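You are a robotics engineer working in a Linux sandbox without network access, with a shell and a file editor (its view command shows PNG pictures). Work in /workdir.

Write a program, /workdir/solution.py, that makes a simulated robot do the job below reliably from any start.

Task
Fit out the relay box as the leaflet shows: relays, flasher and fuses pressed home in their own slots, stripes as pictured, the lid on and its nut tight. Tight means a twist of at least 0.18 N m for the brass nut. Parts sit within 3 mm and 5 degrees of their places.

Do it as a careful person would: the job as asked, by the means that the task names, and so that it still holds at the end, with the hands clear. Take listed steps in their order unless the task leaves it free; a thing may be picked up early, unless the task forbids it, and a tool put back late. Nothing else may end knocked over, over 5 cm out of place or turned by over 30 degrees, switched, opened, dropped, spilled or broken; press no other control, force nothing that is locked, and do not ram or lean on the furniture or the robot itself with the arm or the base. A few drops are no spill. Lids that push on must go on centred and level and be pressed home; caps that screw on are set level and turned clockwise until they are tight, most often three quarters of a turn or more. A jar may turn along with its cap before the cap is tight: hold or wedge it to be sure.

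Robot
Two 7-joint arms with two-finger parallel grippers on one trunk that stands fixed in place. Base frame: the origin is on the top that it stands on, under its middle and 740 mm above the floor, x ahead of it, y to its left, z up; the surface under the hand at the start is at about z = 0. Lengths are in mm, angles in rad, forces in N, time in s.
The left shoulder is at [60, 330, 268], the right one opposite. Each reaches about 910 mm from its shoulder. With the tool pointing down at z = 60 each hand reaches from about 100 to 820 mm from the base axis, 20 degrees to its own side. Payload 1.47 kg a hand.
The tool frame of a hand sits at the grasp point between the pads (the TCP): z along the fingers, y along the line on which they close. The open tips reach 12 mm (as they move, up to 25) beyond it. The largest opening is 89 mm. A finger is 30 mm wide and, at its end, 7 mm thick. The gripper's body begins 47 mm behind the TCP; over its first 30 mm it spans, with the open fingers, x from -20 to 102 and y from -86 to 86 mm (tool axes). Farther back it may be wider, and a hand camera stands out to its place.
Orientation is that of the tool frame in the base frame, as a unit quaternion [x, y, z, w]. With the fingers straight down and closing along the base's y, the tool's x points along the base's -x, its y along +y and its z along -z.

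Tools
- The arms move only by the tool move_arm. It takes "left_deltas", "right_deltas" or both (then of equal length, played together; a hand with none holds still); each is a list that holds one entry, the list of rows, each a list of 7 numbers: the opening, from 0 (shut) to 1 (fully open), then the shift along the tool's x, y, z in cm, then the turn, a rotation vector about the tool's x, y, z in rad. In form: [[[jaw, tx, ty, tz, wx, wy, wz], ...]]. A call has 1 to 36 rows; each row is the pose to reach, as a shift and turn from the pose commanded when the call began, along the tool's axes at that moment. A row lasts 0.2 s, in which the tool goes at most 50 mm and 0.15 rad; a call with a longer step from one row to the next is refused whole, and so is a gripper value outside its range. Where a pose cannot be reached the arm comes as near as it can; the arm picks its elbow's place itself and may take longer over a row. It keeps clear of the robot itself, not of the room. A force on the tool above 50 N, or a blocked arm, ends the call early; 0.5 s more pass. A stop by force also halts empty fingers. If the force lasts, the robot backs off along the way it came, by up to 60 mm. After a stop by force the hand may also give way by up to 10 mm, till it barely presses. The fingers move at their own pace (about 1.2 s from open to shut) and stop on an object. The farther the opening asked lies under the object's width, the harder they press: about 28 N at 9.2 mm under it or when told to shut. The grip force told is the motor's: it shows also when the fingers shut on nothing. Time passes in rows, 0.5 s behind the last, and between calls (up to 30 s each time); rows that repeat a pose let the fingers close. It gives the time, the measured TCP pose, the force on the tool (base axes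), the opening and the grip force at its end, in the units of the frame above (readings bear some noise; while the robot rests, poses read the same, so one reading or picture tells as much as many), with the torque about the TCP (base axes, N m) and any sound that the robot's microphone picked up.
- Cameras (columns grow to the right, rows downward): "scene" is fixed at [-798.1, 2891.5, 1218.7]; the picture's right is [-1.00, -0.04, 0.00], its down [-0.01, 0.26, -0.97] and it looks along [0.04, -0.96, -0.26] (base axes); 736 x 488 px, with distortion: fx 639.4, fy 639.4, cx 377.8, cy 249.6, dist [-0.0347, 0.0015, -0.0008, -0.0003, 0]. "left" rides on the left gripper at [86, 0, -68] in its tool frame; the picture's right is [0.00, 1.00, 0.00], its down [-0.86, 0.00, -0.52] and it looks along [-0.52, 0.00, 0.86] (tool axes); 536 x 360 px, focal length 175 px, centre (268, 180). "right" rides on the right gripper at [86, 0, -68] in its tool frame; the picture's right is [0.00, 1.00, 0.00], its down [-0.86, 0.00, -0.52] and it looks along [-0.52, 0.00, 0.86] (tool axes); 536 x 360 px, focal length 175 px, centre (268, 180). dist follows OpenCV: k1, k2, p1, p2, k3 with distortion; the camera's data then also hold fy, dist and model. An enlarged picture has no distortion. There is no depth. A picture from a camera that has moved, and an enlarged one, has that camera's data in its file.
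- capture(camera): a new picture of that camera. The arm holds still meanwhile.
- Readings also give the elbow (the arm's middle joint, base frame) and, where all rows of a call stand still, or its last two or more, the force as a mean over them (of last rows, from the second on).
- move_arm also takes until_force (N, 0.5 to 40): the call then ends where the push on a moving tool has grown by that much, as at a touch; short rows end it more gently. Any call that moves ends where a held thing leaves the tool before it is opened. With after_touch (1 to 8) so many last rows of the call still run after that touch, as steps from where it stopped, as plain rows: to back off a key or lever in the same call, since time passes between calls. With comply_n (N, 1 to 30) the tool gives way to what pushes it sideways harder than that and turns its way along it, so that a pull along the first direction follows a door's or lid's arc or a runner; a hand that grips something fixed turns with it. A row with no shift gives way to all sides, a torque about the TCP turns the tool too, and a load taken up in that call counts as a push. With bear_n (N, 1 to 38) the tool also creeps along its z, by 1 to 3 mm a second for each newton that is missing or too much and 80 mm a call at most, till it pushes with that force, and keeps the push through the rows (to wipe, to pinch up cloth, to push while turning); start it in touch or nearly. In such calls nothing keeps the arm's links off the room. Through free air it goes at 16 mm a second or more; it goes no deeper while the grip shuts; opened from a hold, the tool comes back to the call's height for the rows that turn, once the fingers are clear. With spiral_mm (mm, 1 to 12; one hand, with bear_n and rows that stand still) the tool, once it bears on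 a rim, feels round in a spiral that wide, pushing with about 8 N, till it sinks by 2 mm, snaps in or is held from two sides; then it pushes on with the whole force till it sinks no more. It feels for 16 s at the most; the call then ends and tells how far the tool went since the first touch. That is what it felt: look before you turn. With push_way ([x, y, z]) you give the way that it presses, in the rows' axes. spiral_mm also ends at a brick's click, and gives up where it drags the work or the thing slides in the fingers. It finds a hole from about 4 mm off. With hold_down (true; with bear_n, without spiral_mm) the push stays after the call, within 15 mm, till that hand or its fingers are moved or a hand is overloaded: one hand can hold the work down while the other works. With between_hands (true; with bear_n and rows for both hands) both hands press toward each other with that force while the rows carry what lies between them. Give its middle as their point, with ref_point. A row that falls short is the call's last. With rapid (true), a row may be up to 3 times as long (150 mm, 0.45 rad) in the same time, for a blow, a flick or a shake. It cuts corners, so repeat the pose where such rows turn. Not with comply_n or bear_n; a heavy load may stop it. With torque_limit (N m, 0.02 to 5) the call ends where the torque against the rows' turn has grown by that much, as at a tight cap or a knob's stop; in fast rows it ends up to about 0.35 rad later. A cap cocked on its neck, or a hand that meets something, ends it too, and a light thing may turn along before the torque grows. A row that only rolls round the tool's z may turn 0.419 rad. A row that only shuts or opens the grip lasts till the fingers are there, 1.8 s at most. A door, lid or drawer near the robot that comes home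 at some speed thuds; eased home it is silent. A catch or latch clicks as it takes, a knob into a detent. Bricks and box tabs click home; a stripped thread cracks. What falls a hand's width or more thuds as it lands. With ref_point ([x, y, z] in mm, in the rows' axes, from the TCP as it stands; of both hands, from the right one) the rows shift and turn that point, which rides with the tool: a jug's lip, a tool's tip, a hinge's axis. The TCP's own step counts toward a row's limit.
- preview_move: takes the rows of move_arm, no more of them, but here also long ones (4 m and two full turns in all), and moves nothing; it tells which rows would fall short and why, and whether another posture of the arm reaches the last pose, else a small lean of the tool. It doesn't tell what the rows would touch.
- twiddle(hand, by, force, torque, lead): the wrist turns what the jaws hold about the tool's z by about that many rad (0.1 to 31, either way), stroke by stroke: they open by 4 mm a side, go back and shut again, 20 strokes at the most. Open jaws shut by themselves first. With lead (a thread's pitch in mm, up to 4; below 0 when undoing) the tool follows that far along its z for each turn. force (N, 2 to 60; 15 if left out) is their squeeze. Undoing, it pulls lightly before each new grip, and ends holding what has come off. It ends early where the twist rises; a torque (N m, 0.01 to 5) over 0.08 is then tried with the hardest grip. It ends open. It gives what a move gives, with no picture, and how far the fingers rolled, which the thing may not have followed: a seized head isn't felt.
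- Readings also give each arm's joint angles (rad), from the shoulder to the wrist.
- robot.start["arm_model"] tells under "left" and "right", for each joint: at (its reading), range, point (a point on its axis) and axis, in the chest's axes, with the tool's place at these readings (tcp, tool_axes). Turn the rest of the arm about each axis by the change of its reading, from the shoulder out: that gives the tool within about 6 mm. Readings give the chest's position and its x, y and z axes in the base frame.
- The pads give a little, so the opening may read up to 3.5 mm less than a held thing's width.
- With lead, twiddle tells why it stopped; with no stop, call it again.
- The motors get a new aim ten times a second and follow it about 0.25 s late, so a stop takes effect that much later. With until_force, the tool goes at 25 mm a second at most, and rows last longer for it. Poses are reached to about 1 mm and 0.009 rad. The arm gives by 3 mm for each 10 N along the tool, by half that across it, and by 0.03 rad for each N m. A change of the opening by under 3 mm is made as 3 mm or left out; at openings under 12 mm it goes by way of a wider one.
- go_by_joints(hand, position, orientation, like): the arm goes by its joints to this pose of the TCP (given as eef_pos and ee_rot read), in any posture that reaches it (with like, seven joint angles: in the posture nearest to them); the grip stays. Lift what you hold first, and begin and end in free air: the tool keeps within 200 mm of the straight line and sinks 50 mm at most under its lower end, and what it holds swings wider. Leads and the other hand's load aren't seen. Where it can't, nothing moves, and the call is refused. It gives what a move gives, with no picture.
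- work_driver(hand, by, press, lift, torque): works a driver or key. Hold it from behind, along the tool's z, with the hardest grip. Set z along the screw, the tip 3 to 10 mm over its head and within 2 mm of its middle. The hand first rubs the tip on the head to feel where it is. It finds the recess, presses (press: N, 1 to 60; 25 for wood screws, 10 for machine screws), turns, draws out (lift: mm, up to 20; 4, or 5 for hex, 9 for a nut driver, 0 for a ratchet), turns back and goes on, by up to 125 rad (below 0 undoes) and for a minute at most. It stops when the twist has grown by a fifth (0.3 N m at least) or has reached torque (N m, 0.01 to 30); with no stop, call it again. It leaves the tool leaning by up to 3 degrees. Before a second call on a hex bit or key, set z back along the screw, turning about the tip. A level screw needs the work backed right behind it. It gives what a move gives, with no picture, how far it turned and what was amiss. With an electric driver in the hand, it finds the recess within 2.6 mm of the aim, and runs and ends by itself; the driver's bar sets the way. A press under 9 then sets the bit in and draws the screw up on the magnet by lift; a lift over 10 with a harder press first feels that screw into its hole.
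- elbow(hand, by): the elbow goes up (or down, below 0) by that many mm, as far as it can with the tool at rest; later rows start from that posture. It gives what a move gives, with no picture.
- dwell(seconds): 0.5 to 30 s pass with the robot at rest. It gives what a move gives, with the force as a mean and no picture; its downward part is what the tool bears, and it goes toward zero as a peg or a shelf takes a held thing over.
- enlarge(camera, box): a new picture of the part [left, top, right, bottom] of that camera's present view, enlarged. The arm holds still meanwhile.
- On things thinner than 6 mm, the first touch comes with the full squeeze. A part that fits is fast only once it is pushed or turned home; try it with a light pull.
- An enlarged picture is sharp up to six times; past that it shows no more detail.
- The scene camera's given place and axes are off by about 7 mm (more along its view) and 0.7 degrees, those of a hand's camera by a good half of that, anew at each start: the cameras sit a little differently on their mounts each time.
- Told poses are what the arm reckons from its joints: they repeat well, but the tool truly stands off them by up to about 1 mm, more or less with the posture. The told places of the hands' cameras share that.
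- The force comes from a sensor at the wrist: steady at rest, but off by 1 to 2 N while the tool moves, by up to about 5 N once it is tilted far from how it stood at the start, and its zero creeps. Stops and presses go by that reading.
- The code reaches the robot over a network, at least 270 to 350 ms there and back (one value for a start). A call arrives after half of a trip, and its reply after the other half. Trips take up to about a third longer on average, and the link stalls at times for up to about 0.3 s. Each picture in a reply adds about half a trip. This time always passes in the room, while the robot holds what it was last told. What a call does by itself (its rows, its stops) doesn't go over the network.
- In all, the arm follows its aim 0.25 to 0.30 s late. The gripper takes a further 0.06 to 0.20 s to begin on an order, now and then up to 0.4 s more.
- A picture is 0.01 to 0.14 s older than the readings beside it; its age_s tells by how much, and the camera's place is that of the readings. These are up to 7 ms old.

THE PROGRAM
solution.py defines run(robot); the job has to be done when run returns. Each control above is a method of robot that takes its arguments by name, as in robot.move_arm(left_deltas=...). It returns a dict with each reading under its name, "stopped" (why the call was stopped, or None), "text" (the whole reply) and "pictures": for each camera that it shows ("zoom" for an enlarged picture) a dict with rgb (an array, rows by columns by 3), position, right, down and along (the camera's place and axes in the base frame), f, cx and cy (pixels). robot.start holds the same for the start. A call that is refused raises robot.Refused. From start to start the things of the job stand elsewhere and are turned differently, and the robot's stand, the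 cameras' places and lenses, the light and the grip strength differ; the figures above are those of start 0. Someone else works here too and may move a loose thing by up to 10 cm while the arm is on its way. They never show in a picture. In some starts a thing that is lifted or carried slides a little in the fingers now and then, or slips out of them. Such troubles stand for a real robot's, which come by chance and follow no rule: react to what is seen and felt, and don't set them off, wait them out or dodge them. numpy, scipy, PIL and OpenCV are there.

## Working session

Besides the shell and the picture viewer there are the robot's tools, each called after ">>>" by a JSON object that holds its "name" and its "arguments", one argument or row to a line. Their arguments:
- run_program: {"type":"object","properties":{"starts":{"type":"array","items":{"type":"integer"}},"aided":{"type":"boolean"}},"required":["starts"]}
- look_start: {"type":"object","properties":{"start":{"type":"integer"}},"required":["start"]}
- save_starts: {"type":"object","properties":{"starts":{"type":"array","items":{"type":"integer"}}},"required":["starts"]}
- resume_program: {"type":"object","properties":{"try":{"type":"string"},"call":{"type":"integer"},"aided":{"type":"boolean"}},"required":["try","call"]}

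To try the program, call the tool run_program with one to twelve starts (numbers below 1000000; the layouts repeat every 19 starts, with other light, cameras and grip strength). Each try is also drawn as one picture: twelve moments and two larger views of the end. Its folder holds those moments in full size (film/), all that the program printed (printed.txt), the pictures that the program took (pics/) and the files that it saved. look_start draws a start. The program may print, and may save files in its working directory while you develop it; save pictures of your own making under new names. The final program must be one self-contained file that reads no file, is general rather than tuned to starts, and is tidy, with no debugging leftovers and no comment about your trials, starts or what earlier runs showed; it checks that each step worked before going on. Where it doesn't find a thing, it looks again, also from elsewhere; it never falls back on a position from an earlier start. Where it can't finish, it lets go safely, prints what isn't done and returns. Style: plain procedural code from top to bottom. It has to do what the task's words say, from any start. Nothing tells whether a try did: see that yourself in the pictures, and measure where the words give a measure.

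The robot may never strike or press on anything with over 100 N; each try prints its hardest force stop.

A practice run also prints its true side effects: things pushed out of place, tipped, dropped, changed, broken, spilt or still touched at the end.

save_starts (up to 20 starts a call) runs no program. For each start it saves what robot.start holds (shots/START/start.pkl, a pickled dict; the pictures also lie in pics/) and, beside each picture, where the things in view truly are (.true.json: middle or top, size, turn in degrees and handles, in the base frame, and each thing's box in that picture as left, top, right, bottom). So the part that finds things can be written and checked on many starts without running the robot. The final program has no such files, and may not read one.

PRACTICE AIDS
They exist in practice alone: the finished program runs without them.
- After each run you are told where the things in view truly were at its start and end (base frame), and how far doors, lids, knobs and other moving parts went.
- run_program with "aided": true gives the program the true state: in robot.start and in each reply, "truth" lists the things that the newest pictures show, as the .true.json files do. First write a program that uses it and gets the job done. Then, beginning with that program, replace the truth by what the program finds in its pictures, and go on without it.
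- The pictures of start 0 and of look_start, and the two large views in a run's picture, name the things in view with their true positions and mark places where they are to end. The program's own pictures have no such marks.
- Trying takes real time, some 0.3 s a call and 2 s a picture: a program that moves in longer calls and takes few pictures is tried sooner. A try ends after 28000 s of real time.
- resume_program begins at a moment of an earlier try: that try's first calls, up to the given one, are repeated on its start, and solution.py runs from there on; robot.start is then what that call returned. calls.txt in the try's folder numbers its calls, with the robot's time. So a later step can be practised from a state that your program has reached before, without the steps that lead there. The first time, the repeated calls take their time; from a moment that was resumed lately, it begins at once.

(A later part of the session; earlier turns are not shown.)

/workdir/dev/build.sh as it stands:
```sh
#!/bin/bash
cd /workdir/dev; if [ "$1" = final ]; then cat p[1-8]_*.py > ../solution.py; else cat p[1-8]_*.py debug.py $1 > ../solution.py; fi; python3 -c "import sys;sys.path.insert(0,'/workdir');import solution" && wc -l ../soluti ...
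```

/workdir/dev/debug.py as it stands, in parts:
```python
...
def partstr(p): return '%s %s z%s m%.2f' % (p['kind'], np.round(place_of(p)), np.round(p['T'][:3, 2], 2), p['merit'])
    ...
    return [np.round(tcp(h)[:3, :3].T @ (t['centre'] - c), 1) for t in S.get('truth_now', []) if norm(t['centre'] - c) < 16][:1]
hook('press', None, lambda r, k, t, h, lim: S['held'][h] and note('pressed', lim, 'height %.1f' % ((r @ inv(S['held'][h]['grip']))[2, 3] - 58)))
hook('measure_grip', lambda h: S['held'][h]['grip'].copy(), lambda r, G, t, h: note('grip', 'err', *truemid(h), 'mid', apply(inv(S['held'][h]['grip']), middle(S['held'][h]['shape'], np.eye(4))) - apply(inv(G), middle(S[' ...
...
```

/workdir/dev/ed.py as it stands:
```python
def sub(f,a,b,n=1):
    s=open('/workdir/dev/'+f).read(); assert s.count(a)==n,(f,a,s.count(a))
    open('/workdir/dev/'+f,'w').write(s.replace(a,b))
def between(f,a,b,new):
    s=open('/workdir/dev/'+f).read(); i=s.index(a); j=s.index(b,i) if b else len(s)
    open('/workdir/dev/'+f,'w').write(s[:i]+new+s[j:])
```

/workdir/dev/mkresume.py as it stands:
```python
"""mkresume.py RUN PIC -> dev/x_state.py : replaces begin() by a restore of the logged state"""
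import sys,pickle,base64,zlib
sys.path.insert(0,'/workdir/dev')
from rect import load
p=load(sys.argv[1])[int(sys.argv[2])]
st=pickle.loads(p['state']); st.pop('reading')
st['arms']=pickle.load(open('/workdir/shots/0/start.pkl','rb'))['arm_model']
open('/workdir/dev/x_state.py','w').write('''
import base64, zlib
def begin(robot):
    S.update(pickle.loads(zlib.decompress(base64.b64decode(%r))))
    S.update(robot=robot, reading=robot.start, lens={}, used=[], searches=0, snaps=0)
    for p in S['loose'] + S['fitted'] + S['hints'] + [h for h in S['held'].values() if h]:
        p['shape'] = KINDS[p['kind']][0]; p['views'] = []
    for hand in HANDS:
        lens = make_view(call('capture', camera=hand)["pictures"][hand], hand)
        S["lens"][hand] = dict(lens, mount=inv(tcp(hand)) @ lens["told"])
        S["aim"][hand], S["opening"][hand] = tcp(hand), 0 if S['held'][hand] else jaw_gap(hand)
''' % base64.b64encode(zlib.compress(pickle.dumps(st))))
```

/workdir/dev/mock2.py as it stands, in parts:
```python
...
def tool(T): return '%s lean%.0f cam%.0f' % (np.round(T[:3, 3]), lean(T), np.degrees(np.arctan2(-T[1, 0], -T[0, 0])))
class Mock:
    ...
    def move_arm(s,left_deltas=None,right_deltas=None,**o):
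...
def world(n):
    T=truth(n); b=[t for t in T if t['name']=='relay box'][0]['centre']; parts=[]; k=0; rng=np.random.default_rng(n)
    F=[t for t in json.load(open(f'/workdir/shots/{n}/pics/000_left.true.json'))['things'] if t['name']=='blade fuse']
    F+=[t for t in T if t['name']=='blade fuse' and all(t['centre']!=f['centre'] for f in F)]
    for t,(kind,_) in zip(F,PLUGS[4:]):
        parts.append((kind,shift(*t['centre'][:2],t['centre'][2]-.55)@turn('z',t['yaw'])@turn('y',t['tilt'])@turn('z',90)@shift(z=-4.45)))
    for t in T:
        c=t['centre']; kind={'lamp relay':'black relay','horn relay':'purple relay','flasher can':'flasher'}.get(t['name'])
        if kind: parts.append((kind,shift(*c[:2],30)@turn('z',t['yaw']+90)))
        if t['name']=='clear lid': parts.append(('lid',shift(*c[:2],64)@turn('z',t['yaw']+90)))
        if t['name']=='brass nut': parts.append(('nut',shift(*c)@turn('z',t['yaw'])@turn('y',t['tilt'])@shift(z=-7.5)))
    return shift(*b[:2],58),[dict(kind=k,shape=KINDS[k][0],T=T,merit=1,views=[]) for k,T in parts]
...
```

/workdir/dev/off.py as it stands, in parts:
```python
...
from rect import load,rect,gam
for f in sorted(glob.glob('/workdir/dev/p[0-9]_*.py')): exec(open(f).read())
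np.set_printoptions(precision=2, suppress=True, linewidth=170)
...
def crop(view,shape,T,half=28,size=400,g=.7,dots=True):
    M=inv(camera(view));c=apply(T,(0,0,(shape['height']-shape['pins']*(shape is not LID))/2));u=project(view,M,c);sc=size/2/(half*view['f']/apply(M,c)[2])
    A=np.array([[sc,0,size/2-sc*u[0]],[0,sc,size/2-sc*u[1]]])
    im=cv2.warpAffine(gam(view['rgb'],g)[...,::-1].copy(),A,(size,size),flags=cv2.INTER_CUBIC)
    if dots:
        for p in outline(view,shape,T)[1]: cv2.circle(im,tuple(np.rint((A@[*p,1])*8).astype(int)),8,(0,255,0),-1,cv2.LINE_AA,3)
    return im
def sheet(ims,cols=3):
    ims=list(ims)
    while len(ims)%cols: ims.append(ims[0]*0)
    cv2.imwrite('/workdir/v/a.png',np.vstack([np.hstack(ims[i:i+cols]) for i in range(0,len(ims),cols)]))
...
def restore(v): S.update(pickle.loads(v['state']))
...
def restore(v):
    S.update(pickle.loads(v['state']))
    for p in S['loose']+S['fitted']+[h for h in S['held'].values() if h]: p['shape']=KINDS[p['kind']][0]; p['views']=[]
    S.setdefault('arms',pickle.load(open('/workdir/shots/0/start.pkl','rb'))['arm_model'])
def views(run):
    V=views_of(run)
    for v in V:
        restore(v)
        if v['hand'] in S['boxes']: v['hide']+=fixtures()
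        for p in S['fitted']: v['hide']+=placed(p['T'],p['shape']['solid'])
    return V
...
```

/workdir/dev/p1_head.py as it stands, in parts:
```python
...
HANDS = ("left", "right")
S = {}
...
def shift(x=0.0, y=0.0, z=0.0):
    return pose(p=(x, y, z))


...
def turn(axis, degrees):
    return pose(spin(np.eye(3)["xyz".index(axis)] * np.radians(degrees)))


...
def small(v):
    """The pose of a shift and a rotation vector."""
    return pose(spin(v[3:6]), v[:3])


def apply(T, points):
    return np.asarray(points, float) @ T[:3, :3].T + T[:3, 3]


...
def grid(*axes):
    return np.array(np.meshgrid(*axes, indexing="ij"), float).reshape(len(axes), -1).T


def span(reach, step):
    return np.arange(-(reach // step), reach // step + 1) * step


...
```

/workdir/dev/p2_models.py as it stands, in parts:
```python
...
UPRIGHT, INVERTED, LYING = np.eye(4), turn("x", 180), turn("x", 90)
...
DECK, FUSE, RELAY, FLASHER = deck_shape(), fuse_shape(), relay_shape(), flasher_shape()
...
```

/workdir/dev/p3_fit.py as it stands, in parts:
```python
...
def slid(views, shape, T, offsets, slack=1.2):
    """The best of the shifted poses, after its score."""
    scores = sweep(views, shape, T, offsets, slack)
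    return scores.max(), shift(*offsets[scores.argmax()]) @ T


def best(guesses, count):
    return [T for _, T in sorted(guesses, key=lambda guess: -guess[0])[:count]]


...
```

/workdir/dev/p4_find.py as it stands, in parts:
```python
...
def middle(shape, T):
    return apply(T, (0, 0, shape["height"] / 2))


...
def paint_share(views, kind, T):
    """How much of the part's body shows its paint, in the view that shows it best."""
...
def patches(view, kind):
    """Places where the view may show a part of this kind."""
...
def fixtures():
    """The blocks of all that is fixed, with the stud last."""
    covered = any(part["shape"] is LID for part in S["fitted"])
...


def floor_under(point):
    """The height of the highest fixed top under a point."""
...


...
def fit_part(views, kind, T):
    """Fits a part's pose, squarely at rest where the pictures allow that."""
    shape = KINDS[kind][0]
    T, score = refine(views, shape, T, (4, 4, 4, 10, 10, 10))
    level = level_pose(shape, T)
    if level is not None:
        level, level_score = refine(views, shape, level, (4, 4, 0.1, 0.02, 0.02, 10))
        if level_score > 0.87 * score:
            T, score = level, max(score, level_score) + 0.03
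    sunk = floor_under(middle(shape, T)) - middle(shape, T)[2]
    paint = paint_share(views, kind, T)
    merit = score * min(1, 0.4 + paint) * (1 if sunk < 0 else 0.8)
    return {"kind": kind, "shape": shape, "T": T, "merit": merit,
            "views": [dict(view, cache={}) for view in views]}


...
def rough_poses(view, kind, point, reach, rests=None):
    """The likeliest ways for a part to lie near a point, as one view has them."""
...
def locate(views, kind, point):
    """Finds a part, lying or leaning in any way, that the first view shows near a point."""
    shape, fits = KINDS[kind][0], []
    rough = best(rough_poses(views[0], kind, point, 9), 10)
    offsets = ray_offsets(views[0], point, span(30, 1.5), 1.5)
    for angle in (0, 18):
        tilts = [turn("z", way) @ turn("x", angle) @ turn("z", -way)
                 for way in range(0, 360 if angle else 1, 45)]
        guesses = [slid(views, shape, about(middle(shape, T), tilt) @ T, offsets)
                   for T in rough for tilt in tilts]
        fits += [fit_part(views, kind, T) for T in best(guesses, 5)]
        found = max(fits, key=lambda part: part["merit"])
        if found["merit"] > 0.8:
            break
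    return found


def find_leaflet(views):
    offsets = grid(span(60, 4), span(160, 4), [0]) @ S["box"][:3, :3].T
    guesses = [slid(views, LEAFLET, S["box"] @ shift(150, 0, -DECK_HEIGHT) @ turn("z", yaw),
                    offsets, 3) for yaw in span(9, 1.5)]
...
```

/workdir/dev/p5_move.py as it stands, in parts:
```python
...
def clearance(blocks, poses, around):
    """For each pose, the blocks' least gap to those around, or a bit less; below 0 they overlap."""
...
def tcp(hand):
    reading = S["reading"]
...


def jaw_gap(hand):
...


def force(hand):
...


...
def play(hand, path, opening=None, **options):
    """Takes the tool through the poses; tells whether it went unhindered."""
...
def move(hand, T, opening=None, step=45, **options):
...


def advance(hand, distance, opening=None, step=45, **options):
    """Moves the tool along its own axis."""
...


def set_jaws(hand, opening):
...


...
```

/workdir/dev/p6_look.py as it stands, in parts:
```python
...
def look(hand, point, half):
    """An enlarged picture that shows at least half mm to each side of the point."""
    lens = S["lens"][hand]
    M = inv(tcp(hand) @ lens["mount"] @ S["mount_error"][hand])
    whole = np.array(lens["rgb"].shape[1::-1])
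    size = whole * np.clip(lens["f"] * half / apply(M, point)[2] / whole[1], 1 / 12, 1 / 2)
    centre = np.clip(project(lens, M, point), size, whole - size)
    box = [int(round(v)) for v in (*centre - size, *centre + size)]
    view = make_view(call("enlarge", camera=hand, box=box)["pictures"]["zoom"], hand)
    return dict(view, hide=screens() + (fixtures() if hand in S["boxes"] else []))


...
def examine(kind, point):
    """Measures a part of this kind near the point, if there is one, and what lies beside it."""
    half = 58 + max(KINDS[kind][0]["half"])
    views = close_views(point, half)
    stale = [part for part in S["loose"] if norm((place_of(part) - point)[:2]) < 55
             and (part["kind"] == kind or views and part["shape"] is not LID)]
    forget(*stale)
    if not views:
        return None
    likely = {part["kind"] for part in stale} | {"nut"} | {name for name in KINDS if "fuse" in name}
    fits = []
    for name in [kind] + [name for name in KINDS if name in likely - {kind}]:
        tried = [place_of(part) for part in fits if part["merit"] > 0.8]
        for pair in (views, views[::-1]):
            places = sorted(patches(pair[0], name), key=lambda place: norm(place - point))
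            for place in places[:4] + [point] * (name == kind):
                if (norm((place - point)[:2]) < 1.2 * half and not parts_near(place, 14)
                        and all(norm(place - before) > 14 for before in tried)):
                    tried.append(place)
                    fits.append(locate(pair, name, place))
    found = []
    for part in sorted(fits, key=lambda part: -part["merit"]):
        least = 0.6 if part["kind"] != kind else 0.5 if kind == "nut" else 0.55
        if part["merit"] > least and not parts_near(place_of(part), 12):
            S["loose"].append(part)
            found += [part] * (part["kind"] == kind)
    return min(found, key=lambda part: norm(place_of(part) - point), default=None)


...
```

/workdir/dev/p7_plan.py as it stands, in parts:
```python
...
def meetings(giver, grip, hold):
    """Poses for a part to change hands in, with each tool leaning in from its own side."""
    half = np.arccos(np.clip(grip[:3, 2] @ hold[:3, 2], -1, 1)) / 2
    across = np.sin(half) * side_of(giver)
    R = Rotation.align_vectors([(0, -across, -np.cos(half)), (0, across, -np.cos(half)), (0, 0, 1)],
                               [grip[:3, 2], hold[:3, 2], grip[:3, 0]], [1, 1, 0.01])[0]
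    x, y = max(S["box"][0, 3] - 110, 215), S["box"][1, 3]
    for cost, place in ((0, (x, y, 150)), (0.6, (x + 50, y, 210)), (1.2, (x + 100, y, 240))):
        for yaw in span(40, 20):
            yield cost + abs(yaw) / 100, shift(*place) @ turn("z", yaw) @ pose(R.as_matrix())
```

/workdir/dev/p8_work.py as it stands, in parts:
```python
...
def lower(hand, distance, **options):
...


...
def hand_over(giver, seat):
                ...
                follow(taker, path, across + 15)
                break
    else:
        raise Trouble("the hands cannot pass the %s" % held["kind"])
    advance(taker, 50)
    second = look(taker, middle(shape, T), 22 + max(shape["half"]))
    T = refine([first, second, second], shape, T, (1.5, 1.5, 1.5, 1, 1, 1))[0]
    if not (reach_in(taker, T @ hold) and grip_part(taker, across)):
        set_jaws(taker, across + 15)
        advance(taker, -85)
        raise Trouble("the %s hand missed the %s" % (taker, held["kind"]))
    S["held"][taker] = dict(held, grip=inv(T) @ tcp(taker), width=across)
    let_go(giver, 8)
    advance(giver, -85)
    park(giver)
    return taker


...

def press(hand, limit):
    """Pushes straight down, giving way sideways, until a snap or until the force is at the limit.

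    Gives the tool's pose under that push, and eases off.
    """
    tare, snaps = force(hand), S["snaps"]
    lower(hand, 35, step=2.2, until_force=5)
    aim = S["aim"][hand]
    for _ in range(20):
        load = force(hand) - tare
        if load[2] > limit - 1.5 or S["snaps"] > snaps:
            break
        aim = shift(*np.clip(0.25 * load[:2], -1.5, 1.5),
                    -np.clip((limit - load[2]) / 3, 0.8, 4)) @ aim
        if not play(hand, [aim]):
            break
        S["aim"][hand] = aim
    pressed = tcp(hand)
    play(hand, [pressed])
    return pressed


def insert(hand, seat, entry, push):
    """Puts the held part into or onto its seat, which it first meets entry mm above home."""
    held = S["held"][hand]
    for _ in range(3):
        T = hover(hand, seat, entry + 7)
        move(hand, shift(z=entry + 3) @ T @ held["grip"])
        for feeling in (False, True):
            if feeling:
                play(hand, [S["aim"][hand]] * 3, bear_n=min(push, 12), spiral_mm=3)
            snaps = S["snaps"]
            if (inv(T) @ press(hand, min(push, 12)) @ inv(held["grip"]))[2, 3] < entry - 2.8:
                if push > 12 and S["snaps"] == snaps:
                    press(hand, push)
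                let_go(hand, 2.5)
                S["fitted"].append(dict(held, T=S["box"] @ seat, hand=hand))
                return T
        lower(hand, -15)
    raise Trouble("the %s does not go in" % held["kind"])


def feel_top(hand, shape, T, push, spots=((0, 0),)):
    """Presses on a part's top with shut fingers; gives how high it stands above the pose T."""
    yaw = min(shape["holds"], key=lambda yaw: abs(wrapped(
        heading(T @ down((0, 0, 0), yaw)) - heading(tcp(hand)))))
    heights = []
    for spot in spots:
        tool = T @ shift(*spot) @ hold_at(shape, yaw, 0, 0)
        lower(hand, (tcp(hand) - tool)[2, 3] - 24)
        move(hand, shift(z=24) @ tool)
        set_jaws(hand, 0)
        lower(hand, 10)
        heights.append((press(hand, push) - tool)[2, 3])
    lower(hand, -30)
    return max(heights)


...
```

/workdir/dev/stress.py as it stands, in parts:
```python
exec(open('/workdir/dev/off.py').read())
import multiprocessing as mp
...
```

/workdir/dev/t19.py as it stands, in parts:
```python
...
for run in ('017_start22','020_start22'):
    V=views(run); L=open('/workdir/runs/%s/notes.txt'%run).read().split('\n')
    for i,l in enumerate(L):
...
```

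```bash
cd /workdir && python3 - <<'E'
exec(open('/workdir/dev/ed.py').read())
sub('p6_look.py','''(fixtures() if hand in S["boxes"] else []))''','''(fixtures()[2:] if hand in S["boxes"] else []))''')
sub('p4_find.py','''        if found["merit"] > 0.8:
            break
    return found
''','''        if found["merit"] > 0.8:
            break
    if shape is FUSE:
        # Blades that point down may be hidden; if they seem to point up, that is the surer sign.
        flipped = fit_part(views, kind, found["T"] @ shift(z=shape["height"]) @ INVERTED)
        return max(found, flipped, key=lambda part: part["merit"] - 0.03 * part["T"][2, 2])
    return found
''')
sub('p4_find.py','''    sunk = floor_under(middle(shape, T)) - middle(shape, T)[2]
    paint = paint_share(views, kind, T)
    merit = score * min(1, 0.4 + paint) * (1 if sunk < 0 else 0.8)
''','''    sunk = (floor_under(middle(shape, T)) > middle(shape, T)[2]
            or clearance(shape["blocks"], [T], fixtures()[:2])[0] < -6)
    merit = score * min(1, 0.4 + paint_share(views, kind, T)) * (0.8 if sunk else 1)
''')
between('p8_work.py','def press(hand, limit):','def insert(','''def press(hand, limit, low=0, high=999):
    """Pushes straight down, giving way sideways, until a snap or until the force is at the limit.

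    It does not push on what it meets outside the given heights, or on what tips away.  Gives the
    tool's pose under that push, and eases off.
    """
    tare, snaps = force(hand), S["snaps"]
    lower(hand, 35, step=2.2, until_force=5)
    aim, first = S["aim"][hand], tcp(hand)
    for _ in range(20):
        load = force(hand) - tare
        if (load[2] > limit - 1.5 or S["snaps"] > snaps or not low < tcp(hand)[2, 3] < high
                or norm((tcp(hand) - first)[:2, 3]) > 3):
            break
        aim = shift(*np.clip(0.25 * load[:2], -1.5, 1.5),
                    -np.clip((limit - load[2]) / 3, 0.8, 4)) @ aim
        if not play(hand, [aim]):
            break
        S["aim"][hand] = aim
    pressed = tcp(hand)
    play(hand, [pressed])
    return pressed


''')
sub('p8_work.py','''(press(hand, push) - tool)[2, 3])''','''(press(hand, push, tool[2, 3] - 3, tool[2, 3] + 9) - tool)[2, 3])''')
sub('p7_plan.py','''    x, y = max(S["box"][0, 3] - 110, 215), S["box"][1, 3]
    for cost, place in ((0, (x, y, 150)), (0.6, (x + 50, y, 210)), (1.2, (x + 100, y, 240))):
''','''    x = max(S["box"][0, 3] - 110, 225)
    for cost, place in ((0, (x, 0, 150)), (0.6, (x + 50, 0, 210)), (1.2, (x + 100, 0, 240))):
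        cost += 1.5 * sum(norm(missed[:3, 3] - place) < 45 for missed in S["missed"])
''')
sub('p8_work.py','''        set_jaws(taker, across + 15)
        advance(taker, -85)
''','''        S["missed"].append(T @ hold)
        set_jaws(taker, across + 15)
        advance(taker, -85)
''')
sub('debug.py',"lambda r, k, t, h, lim: S","lambda r, k, t, h, lim, *a: S")
E
cat > dev/t42.py <<'E'
"""t42.py old|new RUNS... : locate on every examine pair, compared with truth"""
import sys,re,glob
mode=sys.argv[1]
src=open('/workdir/dev/off.py').read()
if mode=='old': src=src.replace("/workdir/dev/p[0-9]_*.py","/workdir/dev/old/p[0-9]_*.py")
else: src=src.replace("v['hide']+=fixtures()","v['hide']+=fixtures()[2:]")
exec(src)
NAMES={'fuse':'blade fuse','relay':'relay','flasher':'flasher','nut':'nut','lid':'lid'}
for run in sys.argv[2:]:
    V=views(run); notes=open('/workdir/runs/%s/notes.txt'%run).read().split('\n'); pics=[]
    for l in notes:
        m=re.search(r'pic (\d+) \w close_views',l)
        if m: pics.append(int(m[1]))
        m=re.search(r'\*examine (.*?) \[([^]]*)\] -> [a-z ]+\[([^]]*)\]',l)
        if m and len(pics)>1:
            kind=m[1]; p=np.array(m[3].split(),float); vs=[V[i] for i in pics[-2:]]; restore(vs[1])
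            S.setdefault('hints',[])
            pl=min(patches(vs[0],kind)+[p+(0,0,0)]*(kind=='lid'),key=lambda q:norm((q-p)[:2]),default=p)
            if norm((pl-p)[:2])>25: pl=p
            t=time.time();r=locate(vs,kind,pl);sh=r['shape']
            c=apply(r['T'],(0,0,(sh['height']-sh['pins'])/2))
            e=min([norm(np.array(x['centre'])-c) for x in vs[1]['truth'] or [] if NAMES[kind.split()[-1]] in x['name'] and 'box' not in x['name']],default=-1)
            print(run,pics[-1],partstr(r),'err %.1f'%e,'%.1fs'%(time.time()-t),flush=True)
            for v in vs: v['cache'].clear()
E
(python3 dev/t42.py new 029_start51 029_start43 026_start51 024_start45 024_start36 024_start42 026_start44 026_start50 026_start53 022_start28 022_start22 023_start35 023_start48 > v/new.txt 2>&1; python3 dev/t42.py old 029_start51 029_start43 026_start51 024_start45 024_start36 024_start42 026_start44 026_start50 026_start53 022_start28 022_start22 023_start35 023_start48 > v/old.txt 2>&1) &
sleep 60; cat v/new.txt | sed -e 's/  */ /g'
```

```text
029_start51 20 lid [ 361. -321. 69.] z[-0. -0. 1.] m0.75 err 0.8 2.4s
029_start51 22 black relay [361. 275. 43.] z[ 0. -0. 1.] m0.90 err 1.5 0.7s
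029_start51 31 black relay [361. 107. 43.] z[0. 0. 1.] m0.90 err 1.6 0.7s
029_start51 40 purple relay [361. 219. 43.] z[0. 0. 1.] m0.92 err 1.4 0.8s
029_start51 49 flasher [361. 163. 46.] z[0. 0. 1.] m0.85 err 1.4 1.0s
029_start51 58 green fuse [433. 267. 16.] z[ 0.24 0.97 -0. ] m0.82 err 1.6 0.8s
029_start51 71 orange fuse [431. 299. 16.] z[ 0.02 -1. 0. ] m0.86 err 1.2 0.8s
029_start51 84 yellow fuse [289. 219. 16.] z[ 0.77 0.63 -0. ] m0.90 err 1.6 0.8s
029_start51 87 yellow fuse [197. 18. 16.] z[-0.87 0.49 0. ] m0.93 err 1.8 0.7s
029_start51 100 blue fuse [267. 329. 26.] z[ 0.11 -0.02 0.99] m0.60 err 6.8 1.1s
029_start51 103 blue fuse [269. 329. 26.] z[-0.32 -0.03 -0.95] m0.56 err 18.6 1.2s
029_start51 106 blue fuse [429. 232. 23.] z[-0. -0. -1.] m0.86 err 1.1 0.7s
029_start51 115 blue fuse [330. -83. 62.] z[-0.22 0.98 -0. ] m0.86 err 1.5 0.7s
029_start51 118 blue fuse [ 238. -158. 16.] z[ 0.01 1. -0. ] m0.81 err 1.1 0.7s
029_start51 131 yellow fuse [254. -52. 16.] z[ 1. 0.09 -0. ] m0.91 err 1.7 0.7s
029_start51 144 red fuse [216. 5. 16.] z[ 0.87 -0.49 -0. ] m0.90 err 1.8 0.7s
029_start51 157 lid [ 361. -321. 69.] z[ 0. -0. 1.] m0.74 err 1.1 2.3s
029_start51 166 nut [216. -97. 20.] z[ 0. -0. 1.] m0.76 err 1.0 1.6s
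029_start43 20 lid [ 308. -263. 69.] z[ 0. -0. 1.] m0.74 err 1.1 2.4s
029_start43 22 black relay [312. 325. 43.] z[-0. -0. 1.] m0.89 err 0.6 0.7s
029_start43 31 black relay [312. 157. 43.] z[-0. 0. 1.] m0.93 err 0.5 0.7s
029_start43 40 purple relay [312. 269. 43.] z[ 0. -0. 1.] m0.90 err 0.6 0.7s
029_start43 49 flasher [312. 213. 46.] z[-0. 0. 1.] m0.89 err 0.7 0.9s
029_start43 58 green fuse [412. 350. 7.] z[ 0.94 0. -0.34] m0.83 err 1.3 0.7s
029_start43 61 green fuse [148. -4. 16.] z[-0.86 -0.5 0. ] m0.83 err 0.7 0.8s
029_start43 74 orange fuse [355. 357. 16.] z[-0.11 0.99 -0. ] m0.91 err 0.8 0.7s
029_start43 77 orange fuse [159. -71. 16.] z[ 0.02 -1. 0. ] m0.87 err 1.3 0.7s
029_start43 90 yellow fuse [245. 226. 16.] z[ 0.86 0.51 -0. ] m0.93 err 0.9 0.7s
029_start43 93 yellow fuse [149. -64. 16.] z[-0.87 -0.5 -0. ] m0.88 err 1.6 0.8s
029_start43 106 blue fuse [269. 306. 16.] z[-0.22 -0.98 0. ] m0.82 err 0.6 0.8s
029_start43 109 blue fuse [147. -35. 16.] z[-0.86 -0.51 -0. ] m0.86 err 0.8 0.8s
029_start43 122 yellow fuse [189. 117. 16.] z[0. 1. 0.] m0.85 err 0.9 0.7s
029_start43 135 red fuse [200. 62. 16.] z[ 0.94 -0.34 -0. ] m0.76 err 0.9 1.4s
026_start51 20 lid [ 361. -321. 69.] z[-0. -0. 1.] m0.79 err 0.7 2.5s
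026_start51 22 black relay [361. 275. 43.] z[0. 0. 1.] m0.90 err 1.3 0.8s
026_start51 31 black relay [361. 107. 43.] z[0. 0. 1.] m0.85 err 1.2 0.8s
026_start51 40 purple relay [361. 219. 43.] z[0. 0. 1.] m0.90 err 1.4 0.8s
026_start51 49 flasher [361. 163. 46.] z[0. 0. 1.] m0.90 err 1.2 1.0s
026_start51 58 green fuse [433. 267. 16.] z[ 0.24 0.97 -0. ] m0.81 err 1.4 0.8s
026_start51 71 orange fuse [431. 299. 16.] z[ 0.02 -1. -0. ] m0.81 err 1.1 0.8s
026_start51 84 yellow fuse [289. 219. 16.] z[ 0.77 0.64 -0. ] m0.90 err 1.3 0.7s
026_start51 87 yellow fuse [196. 17. 16.] z[-0.87 0.5 0. ] m0.89 err 1.5 0.8s
026_start51 100 blue fuse [267. 329. 26.] z[-0.23 -0.01 -0.97] m0.59 err 18.8 1.3s
026_start51 103 blue fuse [251. 358. 4.] z[-0.59 0.81 -0. ] m0.75 err 1.0 1.7s
```

```bash
cd /workdir && sed -i "s/v\['hide'\]+=fixtures()$/v['hide']+=fixtures()[2:]/" dev/off.py && cat > dev/t43.py <<'E'
exec(open('/workdir/dev/off.py').read())
V=views('029_start51'); ims=[]
for i in (100,103):
    vs=[V[i-1],V[i]]; restore(vs[1]); S.setdefault('hints',[])
    t=[x for x in vs[1]['truth'] if 'fuse' in x['name'] and x['centre'][1]>320][0]; print(t)
    pl=min(patches(vs[0],'blue fuse'),key=lambda q:norm((q-t['centre'])[:2])); print('place',pl)
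    R=rough_poses(vs[0],'blue fuse',pl,9)
    for s,T in R[:16]: print('  %.2f'%s,middle(FUSE,T),T[:3,2],T[:3,0])
    res=[]
    for tilt in range(100,180,10):
      for yaw in range(0,360,10):
        T=shift(*t['centre'])@turn('z',yaw)@turn('x',tilt)@shift(z=-4.45)
        res.append(slid(vs,FUSE,T,grid(span(3,1.5),span(3,1.5),span(3,1.5))))
    f=max((fit_part(vs,'blue fuse',T) for T in best(res,5)),key=lambda p:p['merit']); print(partstr(f),f['T'][:3,0])
    ims+=[crop(v,FUSE,f['T']) for v in vs]
sheet(ims,4)
E
python3 dev/t43.py
```

```text
{'name': 'blade fuse', 'centre': [267.0, 326.0, 14.0], 'size': [9.0, 29.0, 34.0], 'yaw': 90.0, 'tilt': 115, 'foot_top_z': [0.0, 28.0]}
place [275.54 330.11   9.  ]
  0.50 [266.54 328.61   9.  ] [0. 0. 1.] [0.94 0.34 0.  ]
  0.49 [272.54 337.61   9.  ] [-0.5   0.87  0.  ] [-0.  0. -1.]
  0.47 [274.04 327.11   9.  ] [0.94 0.34 0.  ] [ 0.  0. -1.]
  0.47 [278.54 333.11   9.  ] [ 0.  0. -1.] [-0.64  0.77  0.  ]
  0.46 [266.54 322.61   9.  ] [ 0.28 -0.77  0.57] [0.94 0.34 0.  ]
  0.45 [278.54 333.11   9.  ] [ 0.  0. -1.] [-0.5   0.87  0.  ]
  0.45 [269.54 324.11   9.  ] [ 0.41 -0.71  0.57] [0.87 0.5  0.  ]
  0.44 [278.54 333.11   9.  ] [0. 0. 1.] [-0.64  0.77  0.  ]
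  0.43 [266.54 322.61   9.  ] [ 0.28 -0.77 -0.57] [0.94 0.34 0.  ]
  0.41 [268.04 322.61   9.  ] [ 0.41 -0.71 -0.57] [0.87 0.5  0.  ]
  0.39 [268.04 322.61   9.  ] [ 0.5  -0.87  0.  ] [0.87 0.5  0.  ]
  0.38 [268.04 324.11   9.  ] [ 0.64 -0.77  0.  ] [0.77 0.64 0.  ]
  0.38 [268.04 322.61   9.  ] [ 0.5  -0.87  0.  ] [ 0.75  0.43 -0.5 ]
  0.36 [268.04 324.11   9.  ] [ 0.64 -0.77  0.  ] [ 0.66  0.56 -0.5 ]
  0.36 [268.04 322.61   9.  ] [ 0.34 -0.94  0.  ] [0.81 0.3  0.5 ]
  0.36 [268.04 324.11   9.  ] [ 0.64 -0.77  0.  ] [0.66 0.56 0.5 ]
blue fuse [263. 331.  11.] z[-0.42  0.8  -0.44] m0.76 [-0.91 -0.36  0.2 ]
{'name': 'blade fuse', 'centre': [267.0, 326.0, 14.0], 'size': [9.0, 29.0, 34.0], 'yaw': 90.0, 'tilt': 115, 'foot_top_z': [0.0, 28.0]}
place [275.89 330.7    9.  ]
  0.50 [266.89 329.2    9.  ] [0. 0. 1.] [0.94 0.34 0.  ]
  0.47 [266.89 323.2    9.  ] [ 0.28 -0.77  0.57] [0.94 0.34 0.  ]
  0.47 [272.89 326.2    9.  ] [0.94 0.34 0.  ] [ 0.  0. -1.]
  0.46 [266.89 321.7    9.  ] [0.98 0.17 0.  ] [ 0.  0. -1.]
  0.45 [278.89 332.2    9.  ] [ 0.  0. -1.] [-0.64  0.77  0.  ]
  0.44 [274.39 329.2    9.  ] [0. 0. 1.] [-0.34  0.94  0.  ]
  0.44 [266.89 321.7    9.  ] [ 0.28 -0.77 -0.57] [0.94 0.34 0.  ]
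  0.43 [278.89 332.2    9.  ] [ 0.  0. -1.] [-0.5   0.87  0.  ]
  0.43 [268.39 324.7    9.  ] [ 0.41 -0.71  0.57] [0.87 0.5  0.  ]
  0.41 [268.39 323.2    9.  ] [ 0.41 -0.71 -0.57] [0.87 0.5  0.  ]
  0.38 [268.39 323.2    9.  ] [ 0.5  -0.87  0.  ] [0.87 0.5  0.  ]
  0.38 [266.89 321.7    9.  ] [ 0.34 -0.94  0.  ] [0.94 0.34 0.  ]
  0.37 [266.89 323.2    9.  ] [ 0.64 -0.77  0.  ] [0.66 0.56 0.5 ]
  0.37 [266.89 321.7    9.  ] [ 0.34 -0.94  0.  ] [ 0.81  0.3  -0.5 ]
  0.36 [268.39 323.2    9.  ] [ 0.5  -0.87  0.  ] [0.75 0.43 0.5 ]
  0.36 [266.89 321.7    9.  ] [ 0.5  -0.87  0.  ] [ 0.75  0.43 -0.5 ]
blue fuse [263. 331.  11.] z[-0.42  0.8  -0.44] m0.77 [-0.91 -0.36  0.2 ]
```

View /workdir/v/a.png

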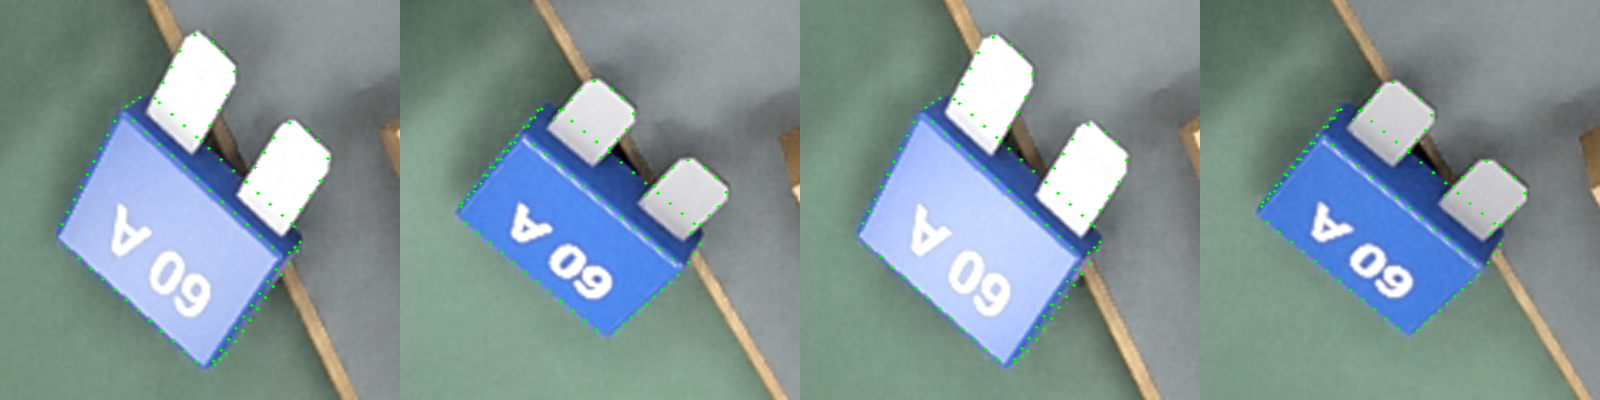

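```bash
cd /workdir && pkill -f t42.py; sleep 1; pkill -f t42.py; python3 - <<'E'
exec(open('/workdir/dev/ed.py').read())
sub('p6_look.py','''                    tried.append(place)
                    fits.append(locate(pair, name, place))
''','''                    fits.append(locate(pair, name, place))
                    # A middling fit may come out better from another starting place.
                    tried += [place] * (not 0.45 < fits[-1]["merit"] < 0.74)
''')
E
cat > dev/t42.py <<'E'
"""t42.py RUNS... : examine on every logged pair, compared with truth and with the logged result"""
import sys,re,glob
exec(open('/workdir/dev/off.py').read())
NAMES={'fuse':'blade fuse','relay':'relay','flasher':'flasher','nut':'nut','lid':'lid'}
for run in sys.argv[1:]:
    V=views(run); notes=open('/workdir/runs/%s/notes.txt'%run).read().split('\n'); pics=[]
    for l in notes:
        m=re.search(r'pic (\d+) \w close_views',l)
        if m: pics.append(int(m[1]))
        m=re.search(r'\*examine (.*?) \[([^]]*)\] -> (.*) \S+s$',l)
        if m and len(pics)>1:
            kind=m[1]; p=np.array(m[2].split(),float); vs=[V[i] for i in pics[-2:]]; restore(vs[1]); pic=pics[-1]; pics=[]
            S['hints']=[]
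            if 'relay' in kind and pic<60: continue
            close_views=lambda *a: vs
            t=time.time();r=examine(kind,p);e=-1
            if r:
                sh=r['shape'];c=apply(r['T'],(0,0,(sh['height']-sh['pins'])/2))
                e=min([norm(np.array(x['centre'])-c) for x in vs[1]['truth'] or [] if NAMES[kind.split()[-1]] in x['name'] and 'box' not in x['name']],default=-1)
            print(run,pic,r and partstr(r),'err %.1f'%e,'%.0fs'%(time.time()-t),'| was',m[3].split('[',1)[-1],flush=True)
            for v in vs: v['cache'].clear()
E
(python3 dev/t42.py 029_start51 026_start51 029_start43 024_start45 024_start36 024_start42 026_start44 026_start50 026_start53 022_start28 022_start22 023_start35 023_start48 019_start20 022_start24 > v/new.txt 2>&1) &
python3 dev/mkresume.py 029_start43 136
cat > dev/x9.py <<'E'

def _run(robot):
    import copy
    S.update(robot=robot, reading=robot.start, aim={}, opening={}, held={'left':None,'right':None}, snaps=0)
    for hand in HANDS: S['aim'][hand], S['opening'][hand] = tcp(hand), jaw_gap(hand)
    r = robot.move_arm(left_deltas=[[[0,0,0,0,0,0,0]]])
    print(r['time_s'], r['stopped'], r['left_grip_width'], r['left_eef_pos'], r['left_force'])
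    r = robot.capture(camera='left')
    for t in r['truth']:
        if 'board' in t['name'] or 'fuse' in t['name'] and t['centre'][2] < 50: print(t)
E
dev/build.sh "x9.py"
```

```text
2014 ../solution.py
```

>>> {"name": "resume_program", "arguments": {
  "try": "029_start43",
  "call": 700,
  "aided": true
}}

```text
start 43: the program ran to its end; ended at 1234 s after 2 calls; force stops 1, the hardest at 389 N; side effects: relay box board is still touched; picture: runs/030_start43/film.png
truly, at the start (base frame, mm): clear lid middle [307.0, -263.0, 43.0], turned -90.0 degrees; blade fuse middle [406.0, 350.0, 10.0], turned 0.0 degrees; blade fuse middle [355.0, 351.0, 17.0], turned -53.0 degrees; blade fuse middle [239.0, 223.0, 17.0], turned -117.0 degrees; blade fuse middle [269.0, 312.0, 17.0], turned 50.0 degrees; blade fuse middle [188.0, 111.0, 17.0], turned -58.0 degrees; blade fuse middle [193.0, 64.0, 17.0], turned 133.0 degrees; lamp relay middle [312.0, 325.0, 38.0], turned -90.0 degrees; lamp relay middle [312.0, 157.0, 38.0], turned 0.0 degrees; horn relay middle [312.0, 269.0, 38.0], turned -180.0 degrees; flasher can middle [312.0, 213.0, 41.0], turned -90.0 degrees; wiring leaflet middle [525.0, -39.0, 133.0], turned -91.0 degrees; relay box middle [297.0, 0.0, 69.0], turned -90.0 degrees; wiring board middle [262.0, 0.0, 15.0], turned -90.0 degrees; ignition coil box middle [252.0, 475.0, 28.0], turned -84.0 degrees; disc sander plug middle [750.0, 142.0, 200.0], turned 180.0 degrees
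truly, at the end (base frame, mm): clear lid middle [504.0, -297.0, 49.0], turned -71.0 degrees; blade fuse middle [314.0, 23.0, 67.0], turned 102.0 degrees; blade fuse middle [320.0, -6.0, 67.0], turned -78.0 degrees; blade fuse middle [326.0, -34.0, 67.0], turned -78.0 degrees; blade fuse middle [332.0, -62.0, 67.0], turned 102.0 degrees; blade fuse middle [338.0, -91.0, 67.0], turned 102.0 degrees; lamp relay middle [364.0, 30.0, 68.0], turned -78.0 degrees; lamp relay middle [374.0, -15.0, 68.0], turned -78.0 degrees; horn relay middle [384.0, -60.0, 67.0], turned -78.0 degrees; flasher can middle [393.0, -105.0, 70.0], turned -78.0 degrees; brass nut middle [206.0, -237.0, 32.0], turned 107.0 degrees; wiring board middle [283.0, -33.0, 21.0], turned -87.0 degrees; relay box middle [351.0, -44.0, 72.0], turned -78.0 degrees; red tape gun middle [265.0, -475.0, 29.0], turned 0.0 degrees; mower cylinder head middle [247.0, -8.0, -304.0], turned -90.0 degrees; wiring leaflet middle [570.0, -27.0, 133.0], turned -80.0 degrees
1233.0 stopped in row 1 (left hand): the force on the tool passed its limit at 389 N (the readings are from after the stop); the commanded pose is now the measured one 42.4 [185.3, 64.4, 42.0] [-1.8, -6.0, 3.0]
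{'name': 'blade fuse', 'centre': [207.0, 25.0, 5.0], 'size': [9.0, 29.0, 34.0], 'yaw': 3.0, 'tilt': 93, 'foot_top_z': [0.0, 11.0]}
{'name': 'wiring board', 'centre': [283.0, -33.0, 21.0], 'size': [740.0, 270.0, 30.0], 'yaw': -87.0, 'tilt': 3, 'foot_top_z': [0.0, 43.0]}
```

```bash
cd /workdir && cat > dev/x9.py <<'E'

def _run(robot):
    S.update(robot=robot, reading=robot.start, aim={}, opening={}, held={'left':None,'right':None}, snaps=0)
    def show():
        r = robot.capture(camera='left')
        print([(t['name'][:6], t['centre'], t['yaw'], t['tilt']) for t in r['truth'] if 'board' in t['name'] or 'fuse' in t['name'] and t['centre'][2] < 50])
    show()
    for w in (38.4, 34, 31, 27, 20, 0):
        r = robot.move_arm(left_deltas=[[[w/88.9,0,0,0,0,0,0]]])
        print(w, r['time_s'], (r['stopped'] or '')[40:90], r['left_grip_width'], r['left_eef_pos'], r['left_force'])
        show()
        if r['stopped']: break
E
dev/build.sh "x9.py"; cat v/new.txt | sed -e 's/  */ /g' | awk '{for(i=1;i<=NF;i++) if($i=="err" && ($(i+1)>2.5 || $(i+1)<0)) print}'; wc -l v/new.txt
```

```text
2016 ../solution.py
026_start51 169 None err -1.0 23s | was None
029_start43 138 None err -1.0 2s | was None
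024_start45 167 None err -1.0 20s | was None
024_start45 185 None err -1.0 24s | was None
024_start45 187 lid [320. -32. 108.] z[-0.33 -0.4 0.85] m0.70 err 2.7 16s | was 320. -32. 108.] z[-0.33 -0.4 0.85] m0.70
024_start45 191 None err -1.0 23s | was None
024_start45 193 None err -1.0 20s | was None
024_start45 199 None err -1.0 28s | was None
024_start45 215 None err -1.0 19s | was None
024_start45 217 None err -1.0 23s | was None
024_start45 223 None err -1.0 31s | was None
026_start50 74 orange fuse [300. 230. 16.] z[-0.54 -0.84 -0. ] m0.91 err 2.9 5s | was 300. 230. 16.] z[-0.54 -0.84 -0. ] m0.91
026_start50 93 yellow fuse [201. -32. 16.] z[-0.87 -0.5 -0. ] m0.80 err 3.3 1s | was 201. -32. 16.] z[-0.87 -0.5 -0. ] m0.80
026_start50 122 yellow fuse [201. -33. 16.] z[-0.87 -0.5 -0. ] m0.86 err 3.5 1s | was 201. -33. 16.] z[-0.87 -0.5 -0. ] m0.87
026_start50 135 red fuse [254. 43. 16.] z[ 0.79 0.62 -0. ] m0.81 err 4.1 7s | was 254. 43. 16.] z[ 0.79 0.62 -0. ] m0.81
022_start28 104 blue fuse [156. -48. 14.] z[ 0. 1. -0.05] m0.83 err 2.8 2s | was 156. -48. 14.] z[ 0. 1. -0.06] m0.83
191 v/new.txt
```

>>> {"name": "resume_program", "arguments": {
  "try": "029_start43",
  "call": 700,
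  "aided": true
}}

```text
start 43: the program ran to its end; ended at 1243 s after 13 calls; force stops 0; side effects: rb fuse5 is still touched; picture: runs/031_start43/film.png
truly, at the start (base frame, mm): clear lid middle [307.0, -263.0, 43.0], turned -90.0 degrees; blade fuse middle [406.0, 350.0, 10.0], turned 0.0 degrees; blade fuse middle [355.0, 351.0, 17.0], turned -53.0 degrees; blade fuse middle [239.0, 223.0, 17.0], turned -117.0 degrees; blade fuse middle [269.0, 312.0, 17.0], turned 50.0 degrees; blade fuse middle [188.0, 111.0, 17.0], turned -58.0 degrees; blade fuse middle [193.0, 64.0, 17.0], turned 133.0 degrees; lamp relay middle [312.0, 325.0, 38.0], turned -90.0 degrees; lamp relay middle [312.0, 157.0, 38.0], turned 0.0 degrees; horn relay middle [312.0, 269.0, 38.0], turned -180.0 degrees; flasher can middle [312.0, 213.0, 41.0], turned -90.0 degrees; wiring leaflet middle [525.0, -39.0, 133.0], turned -91.0 degrees; relay box middle [297.0, 0.0, 69.0], turned -90.0 degrees; wiring board middle [262.0, 0.0, 15.0], turned -90.0 degrees; ignition coil box middle [252.0, 475.0, 28.0], turned -84.0 degrees; disc sander plug middle [750.0, 142.0, 200.0], turned 180.0 degrees
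truly, at the end (base frame, mm): clear lid middle [307.0, -263.0, 43.0], turned -90.0 degrees; blade fuse middle [276.0, 72.0, 63.0], turned 90.0 degrees; blade fuse middle [276.0, 43.0, 63.0], turned -90.0 degrees; blade fuse middle [276.0, 14.0, 63.0], turned -90.0 degrees; blade fuse middle [276.0, -15.0, 63.0], turned 90.0 degrees; blade fuse middle [276.0, -44.0, 63.0], turned 90.0 degrees; blade fuse middle [194.0, 64.0, 17.0], turned 63.0 degrees; lamp relay middle [327.0, 68.0, 66.0], turned -90.0 degrees; lamp relay middle [327.0, 23.0, 66.0], turned -90.0 degrees; horn relay middle [327.0, -23.0, 66.0], turned -90.0 degrees; flasher can middle [327.0, -69.0, 69.0], turned -90.0 degrees; brass nut middle [154.0, -126.0, 20.0], turned -117.0 degrees; wiring board middle [262.0, 0.0, 15.0], turned -90.0 degrees; relay box middle [298.0, 0.0, 69.0], turned -90.0 degrees; red tape gun middle [265.0, -475.0, 29.0], turned 0.0 degrees; wiring leaflet middle [525.0, -39.0, 133.0], turned -91.0 degrees
[('blade ', [194.0, 64.0, 17.0], 135.0, 90), ('wiring', [262.0, 0.0, 15.0], -90.0, 0)]
38.4 1233.3  38.4 [183.0, 67.7, 37.7] [0.0, 0.3, 0.7]
[('blade ', [194.0, 64.0, 17.0], 135.0, 90), ('wiring', [262.0, 0.0, 15.0], -90.0, 0)]
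34 1235.0  34.4 [183.0, 67.6, 37.6] [0.1, 0.4, 0.6]
[('blade ', [194.0, 64.0, 17.0], 135.0, 90), ('wiring', [262.0, 0.0, 15.0], -90.0, 0)]
31 1237.1  31.2 [183.0, 67.7, 37.6] [0.2, 0.4, 0.6]
[('blade ', [194.0, 64.0, 17.0], 135.0, 90), ('wiring', [262.0, 0.0, 15.0], -90.0, 0)]
27 1239.0  29.2 [183.0, 67.7, 37.6] [0.2, 0.3, 0.7]
[('blade ', [194.0, 64.0, 17.0], 40.0, 90), ('wiring', [262.0, 0.0, 15.0], -90.0, 0)]
20 1241.1  29.2 [183.0, 67.7, 37.6] [0.2, 0.3, 0.7]
[('blade ', [194.0, 64.0, 17.0], 65.0, 90), ('wiring', [262.0, 0.0, 15.0], -90.0, 0)]
0 1242.6  29.2 [183.0, 67.7, 37.6] [0.3, 0.3, 0.7]
[('blade ', [194.0, 64.0, 17.0], 57.0, 90), ('wiring', [262.0, 0.0, 15.0], -90.0, 0)]
```

```bash
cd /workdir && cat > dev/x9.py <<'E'

def _run(robot):
    S.update(robot=robot, reading=robot.start, aim={}, opening={}, held={'left':None,'right':None}, snaps=0)
    for hand in HANDS: S['aim'][hand], S['opening'][hand] = tcp(hand), jaw_gap(hand)
    T0 = tcp('left'); rng = np.random.default_rng(1); robot.dwell(seconds=0.5); F = []
    for k in range(120):
        S['opening']['left'] = 0
        ok = play('left', [S['aim']['left']])
        F.append(norm(force('left')))
        if not ok or abs(jaw_gap('left') - 29.2) > 1.5:
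            print('cycle', k, S['reading']['stopped'], jaw_gap('left')); break
        set_jaws('left', 38.4)
        move('left', T0 @ small(np.r_[rng.uniform(-1, 1, 2) * (1, 1.2), rng.uniform(-0.6, 0.3), 0, 0, rng.uniform(-.02, .02)]))
    print('done', k, 'max force %.1f' % max(F))
E
dev/build.sh "x9.py"; grep -c . v/new.txt; grep 'start51 10[03]' v/new.txt | sed -e 's/  */ /g'
```

```text
2018 ../solution.py
208
029_start51 100 blue fuse [263. 331. 11.] z[-0.42 0.8 -0.44] m0.76 err 1.1 14s | was 264. 328. 6.] z[0.07 0.08 0.99] m0.62
029_start51 103 blue fuse [263. 331. 11.] z[-0.42 0.8 -0.44] m0.77 err 1.4 11s | was 263. 327. 5.] z[0.14 0.13 0.98] m0.69
026_start51 100 blue fuse [263. 331. 11.] z[-0.42 0.79 -0.44] m0.74 err 1.0 15s | was 263. 331. 11.] z[-0.42 0.8 -0.43] m0.74
026_start51 103 blue fuse [251. 358. 4.] z[-0.59 0.81 -0. ] m0.75 err 1.0 16s | was 251. 358. 4.] z[-0.59 0.81 -0. ] m0.75
```

>>> {"name": "resume_program", "arguments": {
  "try": "029_start43",
  "call": 700
}}

```text
start 43: the program ran to its end; ended at 1483 s after 188 calls; force stops 0; side effects: rb fuse5 is still touched; picture: runs/032_start43/film.png
truly, at the start (base frame, mm): clear lid middle [307.0, -263.0, 43.0], turned -90.0 degrees; blade fuse middle [406.0, 350.0, 10.0], turned 0.0 degrees; blade fuse middle [355.0, 351.0, 17.0], turned -53.0 degrees; blade fuse middle [239.0, 223.0, 17.0], turned -117.0 degrees; blade fuse middle [269.0, 312.0, 17.0], turned 50.0 degrees; blade fuse middle [188.0, 111.0, 17.0], turned -58.0 degrees; blade fuse middle [193.0, 64.0, 17.0], turned 133.0 degrees; lamp relay middle [312.0, 325.0, 38.0], turned -90.0 degrees; lamp relay middle [312.0, 157.0, 38.0], turned 0.0 degrees; horn relay middle [312.0, 269.0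, 38.0], turned -180.0 degrees; flasher can middle [312.0, 213.0, 41.0], turned -90.0 degrees; wiring leaflet middle [525.0, -39.0, 133.0], turned -91.0 degrees; relay box middle [297.0, 0.0, 69.0], turned -90.0 degrees; wiring board middle [262.0, 0.0, 15.0], turned -90.0 degrees; ignition coil box middle [252.0, 475.0, 28.0], turned -84.0 degrees; disc sander plug middle [750.0, 142.0, 200.0], turned 180.0 degrees
truly, at the end (base frame, mm): clear lid middle [307.0, -263.0, 43.0], turned -90.0 degrees; blade fuse middle [276.0, 72.0, 63.0], turned 90.0 degrees; blade fuse middle [276.0, 43.0, 63.0], turned -90.0 degrees; blade fuse middle [276.0, 14.0, 63.0], turned -90.0 degrees; blade fuse middle [276.0, -15.0, 63.0], turned 90.0 degrees; blade fuse middle [276.0, -44.0, 63.0], turned 90.0 degrees; blade fuse middle [200.0, 63.0, 17.0], turned 162.0 degrees; lamp relay middle [327.0, 68.0, 66.0], turned -90.0 degrees; lamp relay middle [327.0, 23.0, 66.0], turned -90.0 degrees; horn relay middle [327.0, -23.0, 66.0], turned -90.0 degrees; flasher can middle [327.0, -69.0, 69.0], turned -90.0 degrees; brass nut middle [154.0, -126.0, 20.0], turned -117.0 degrees; wiring board middle [262.0, 0.0, 15.0], turned -90.0 degrees; relay box middle [298.0, 0.0, 69.0], turned -90.0 degrees; red tape gun middle [265.0, -475.0, 29.0], turned 0.0 degrees; wiring leaflet middle [525.0, -39.0, 133.0], turned -91.0 degrees
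cycle 62 None 27.1
done 62 max force 1.9
```

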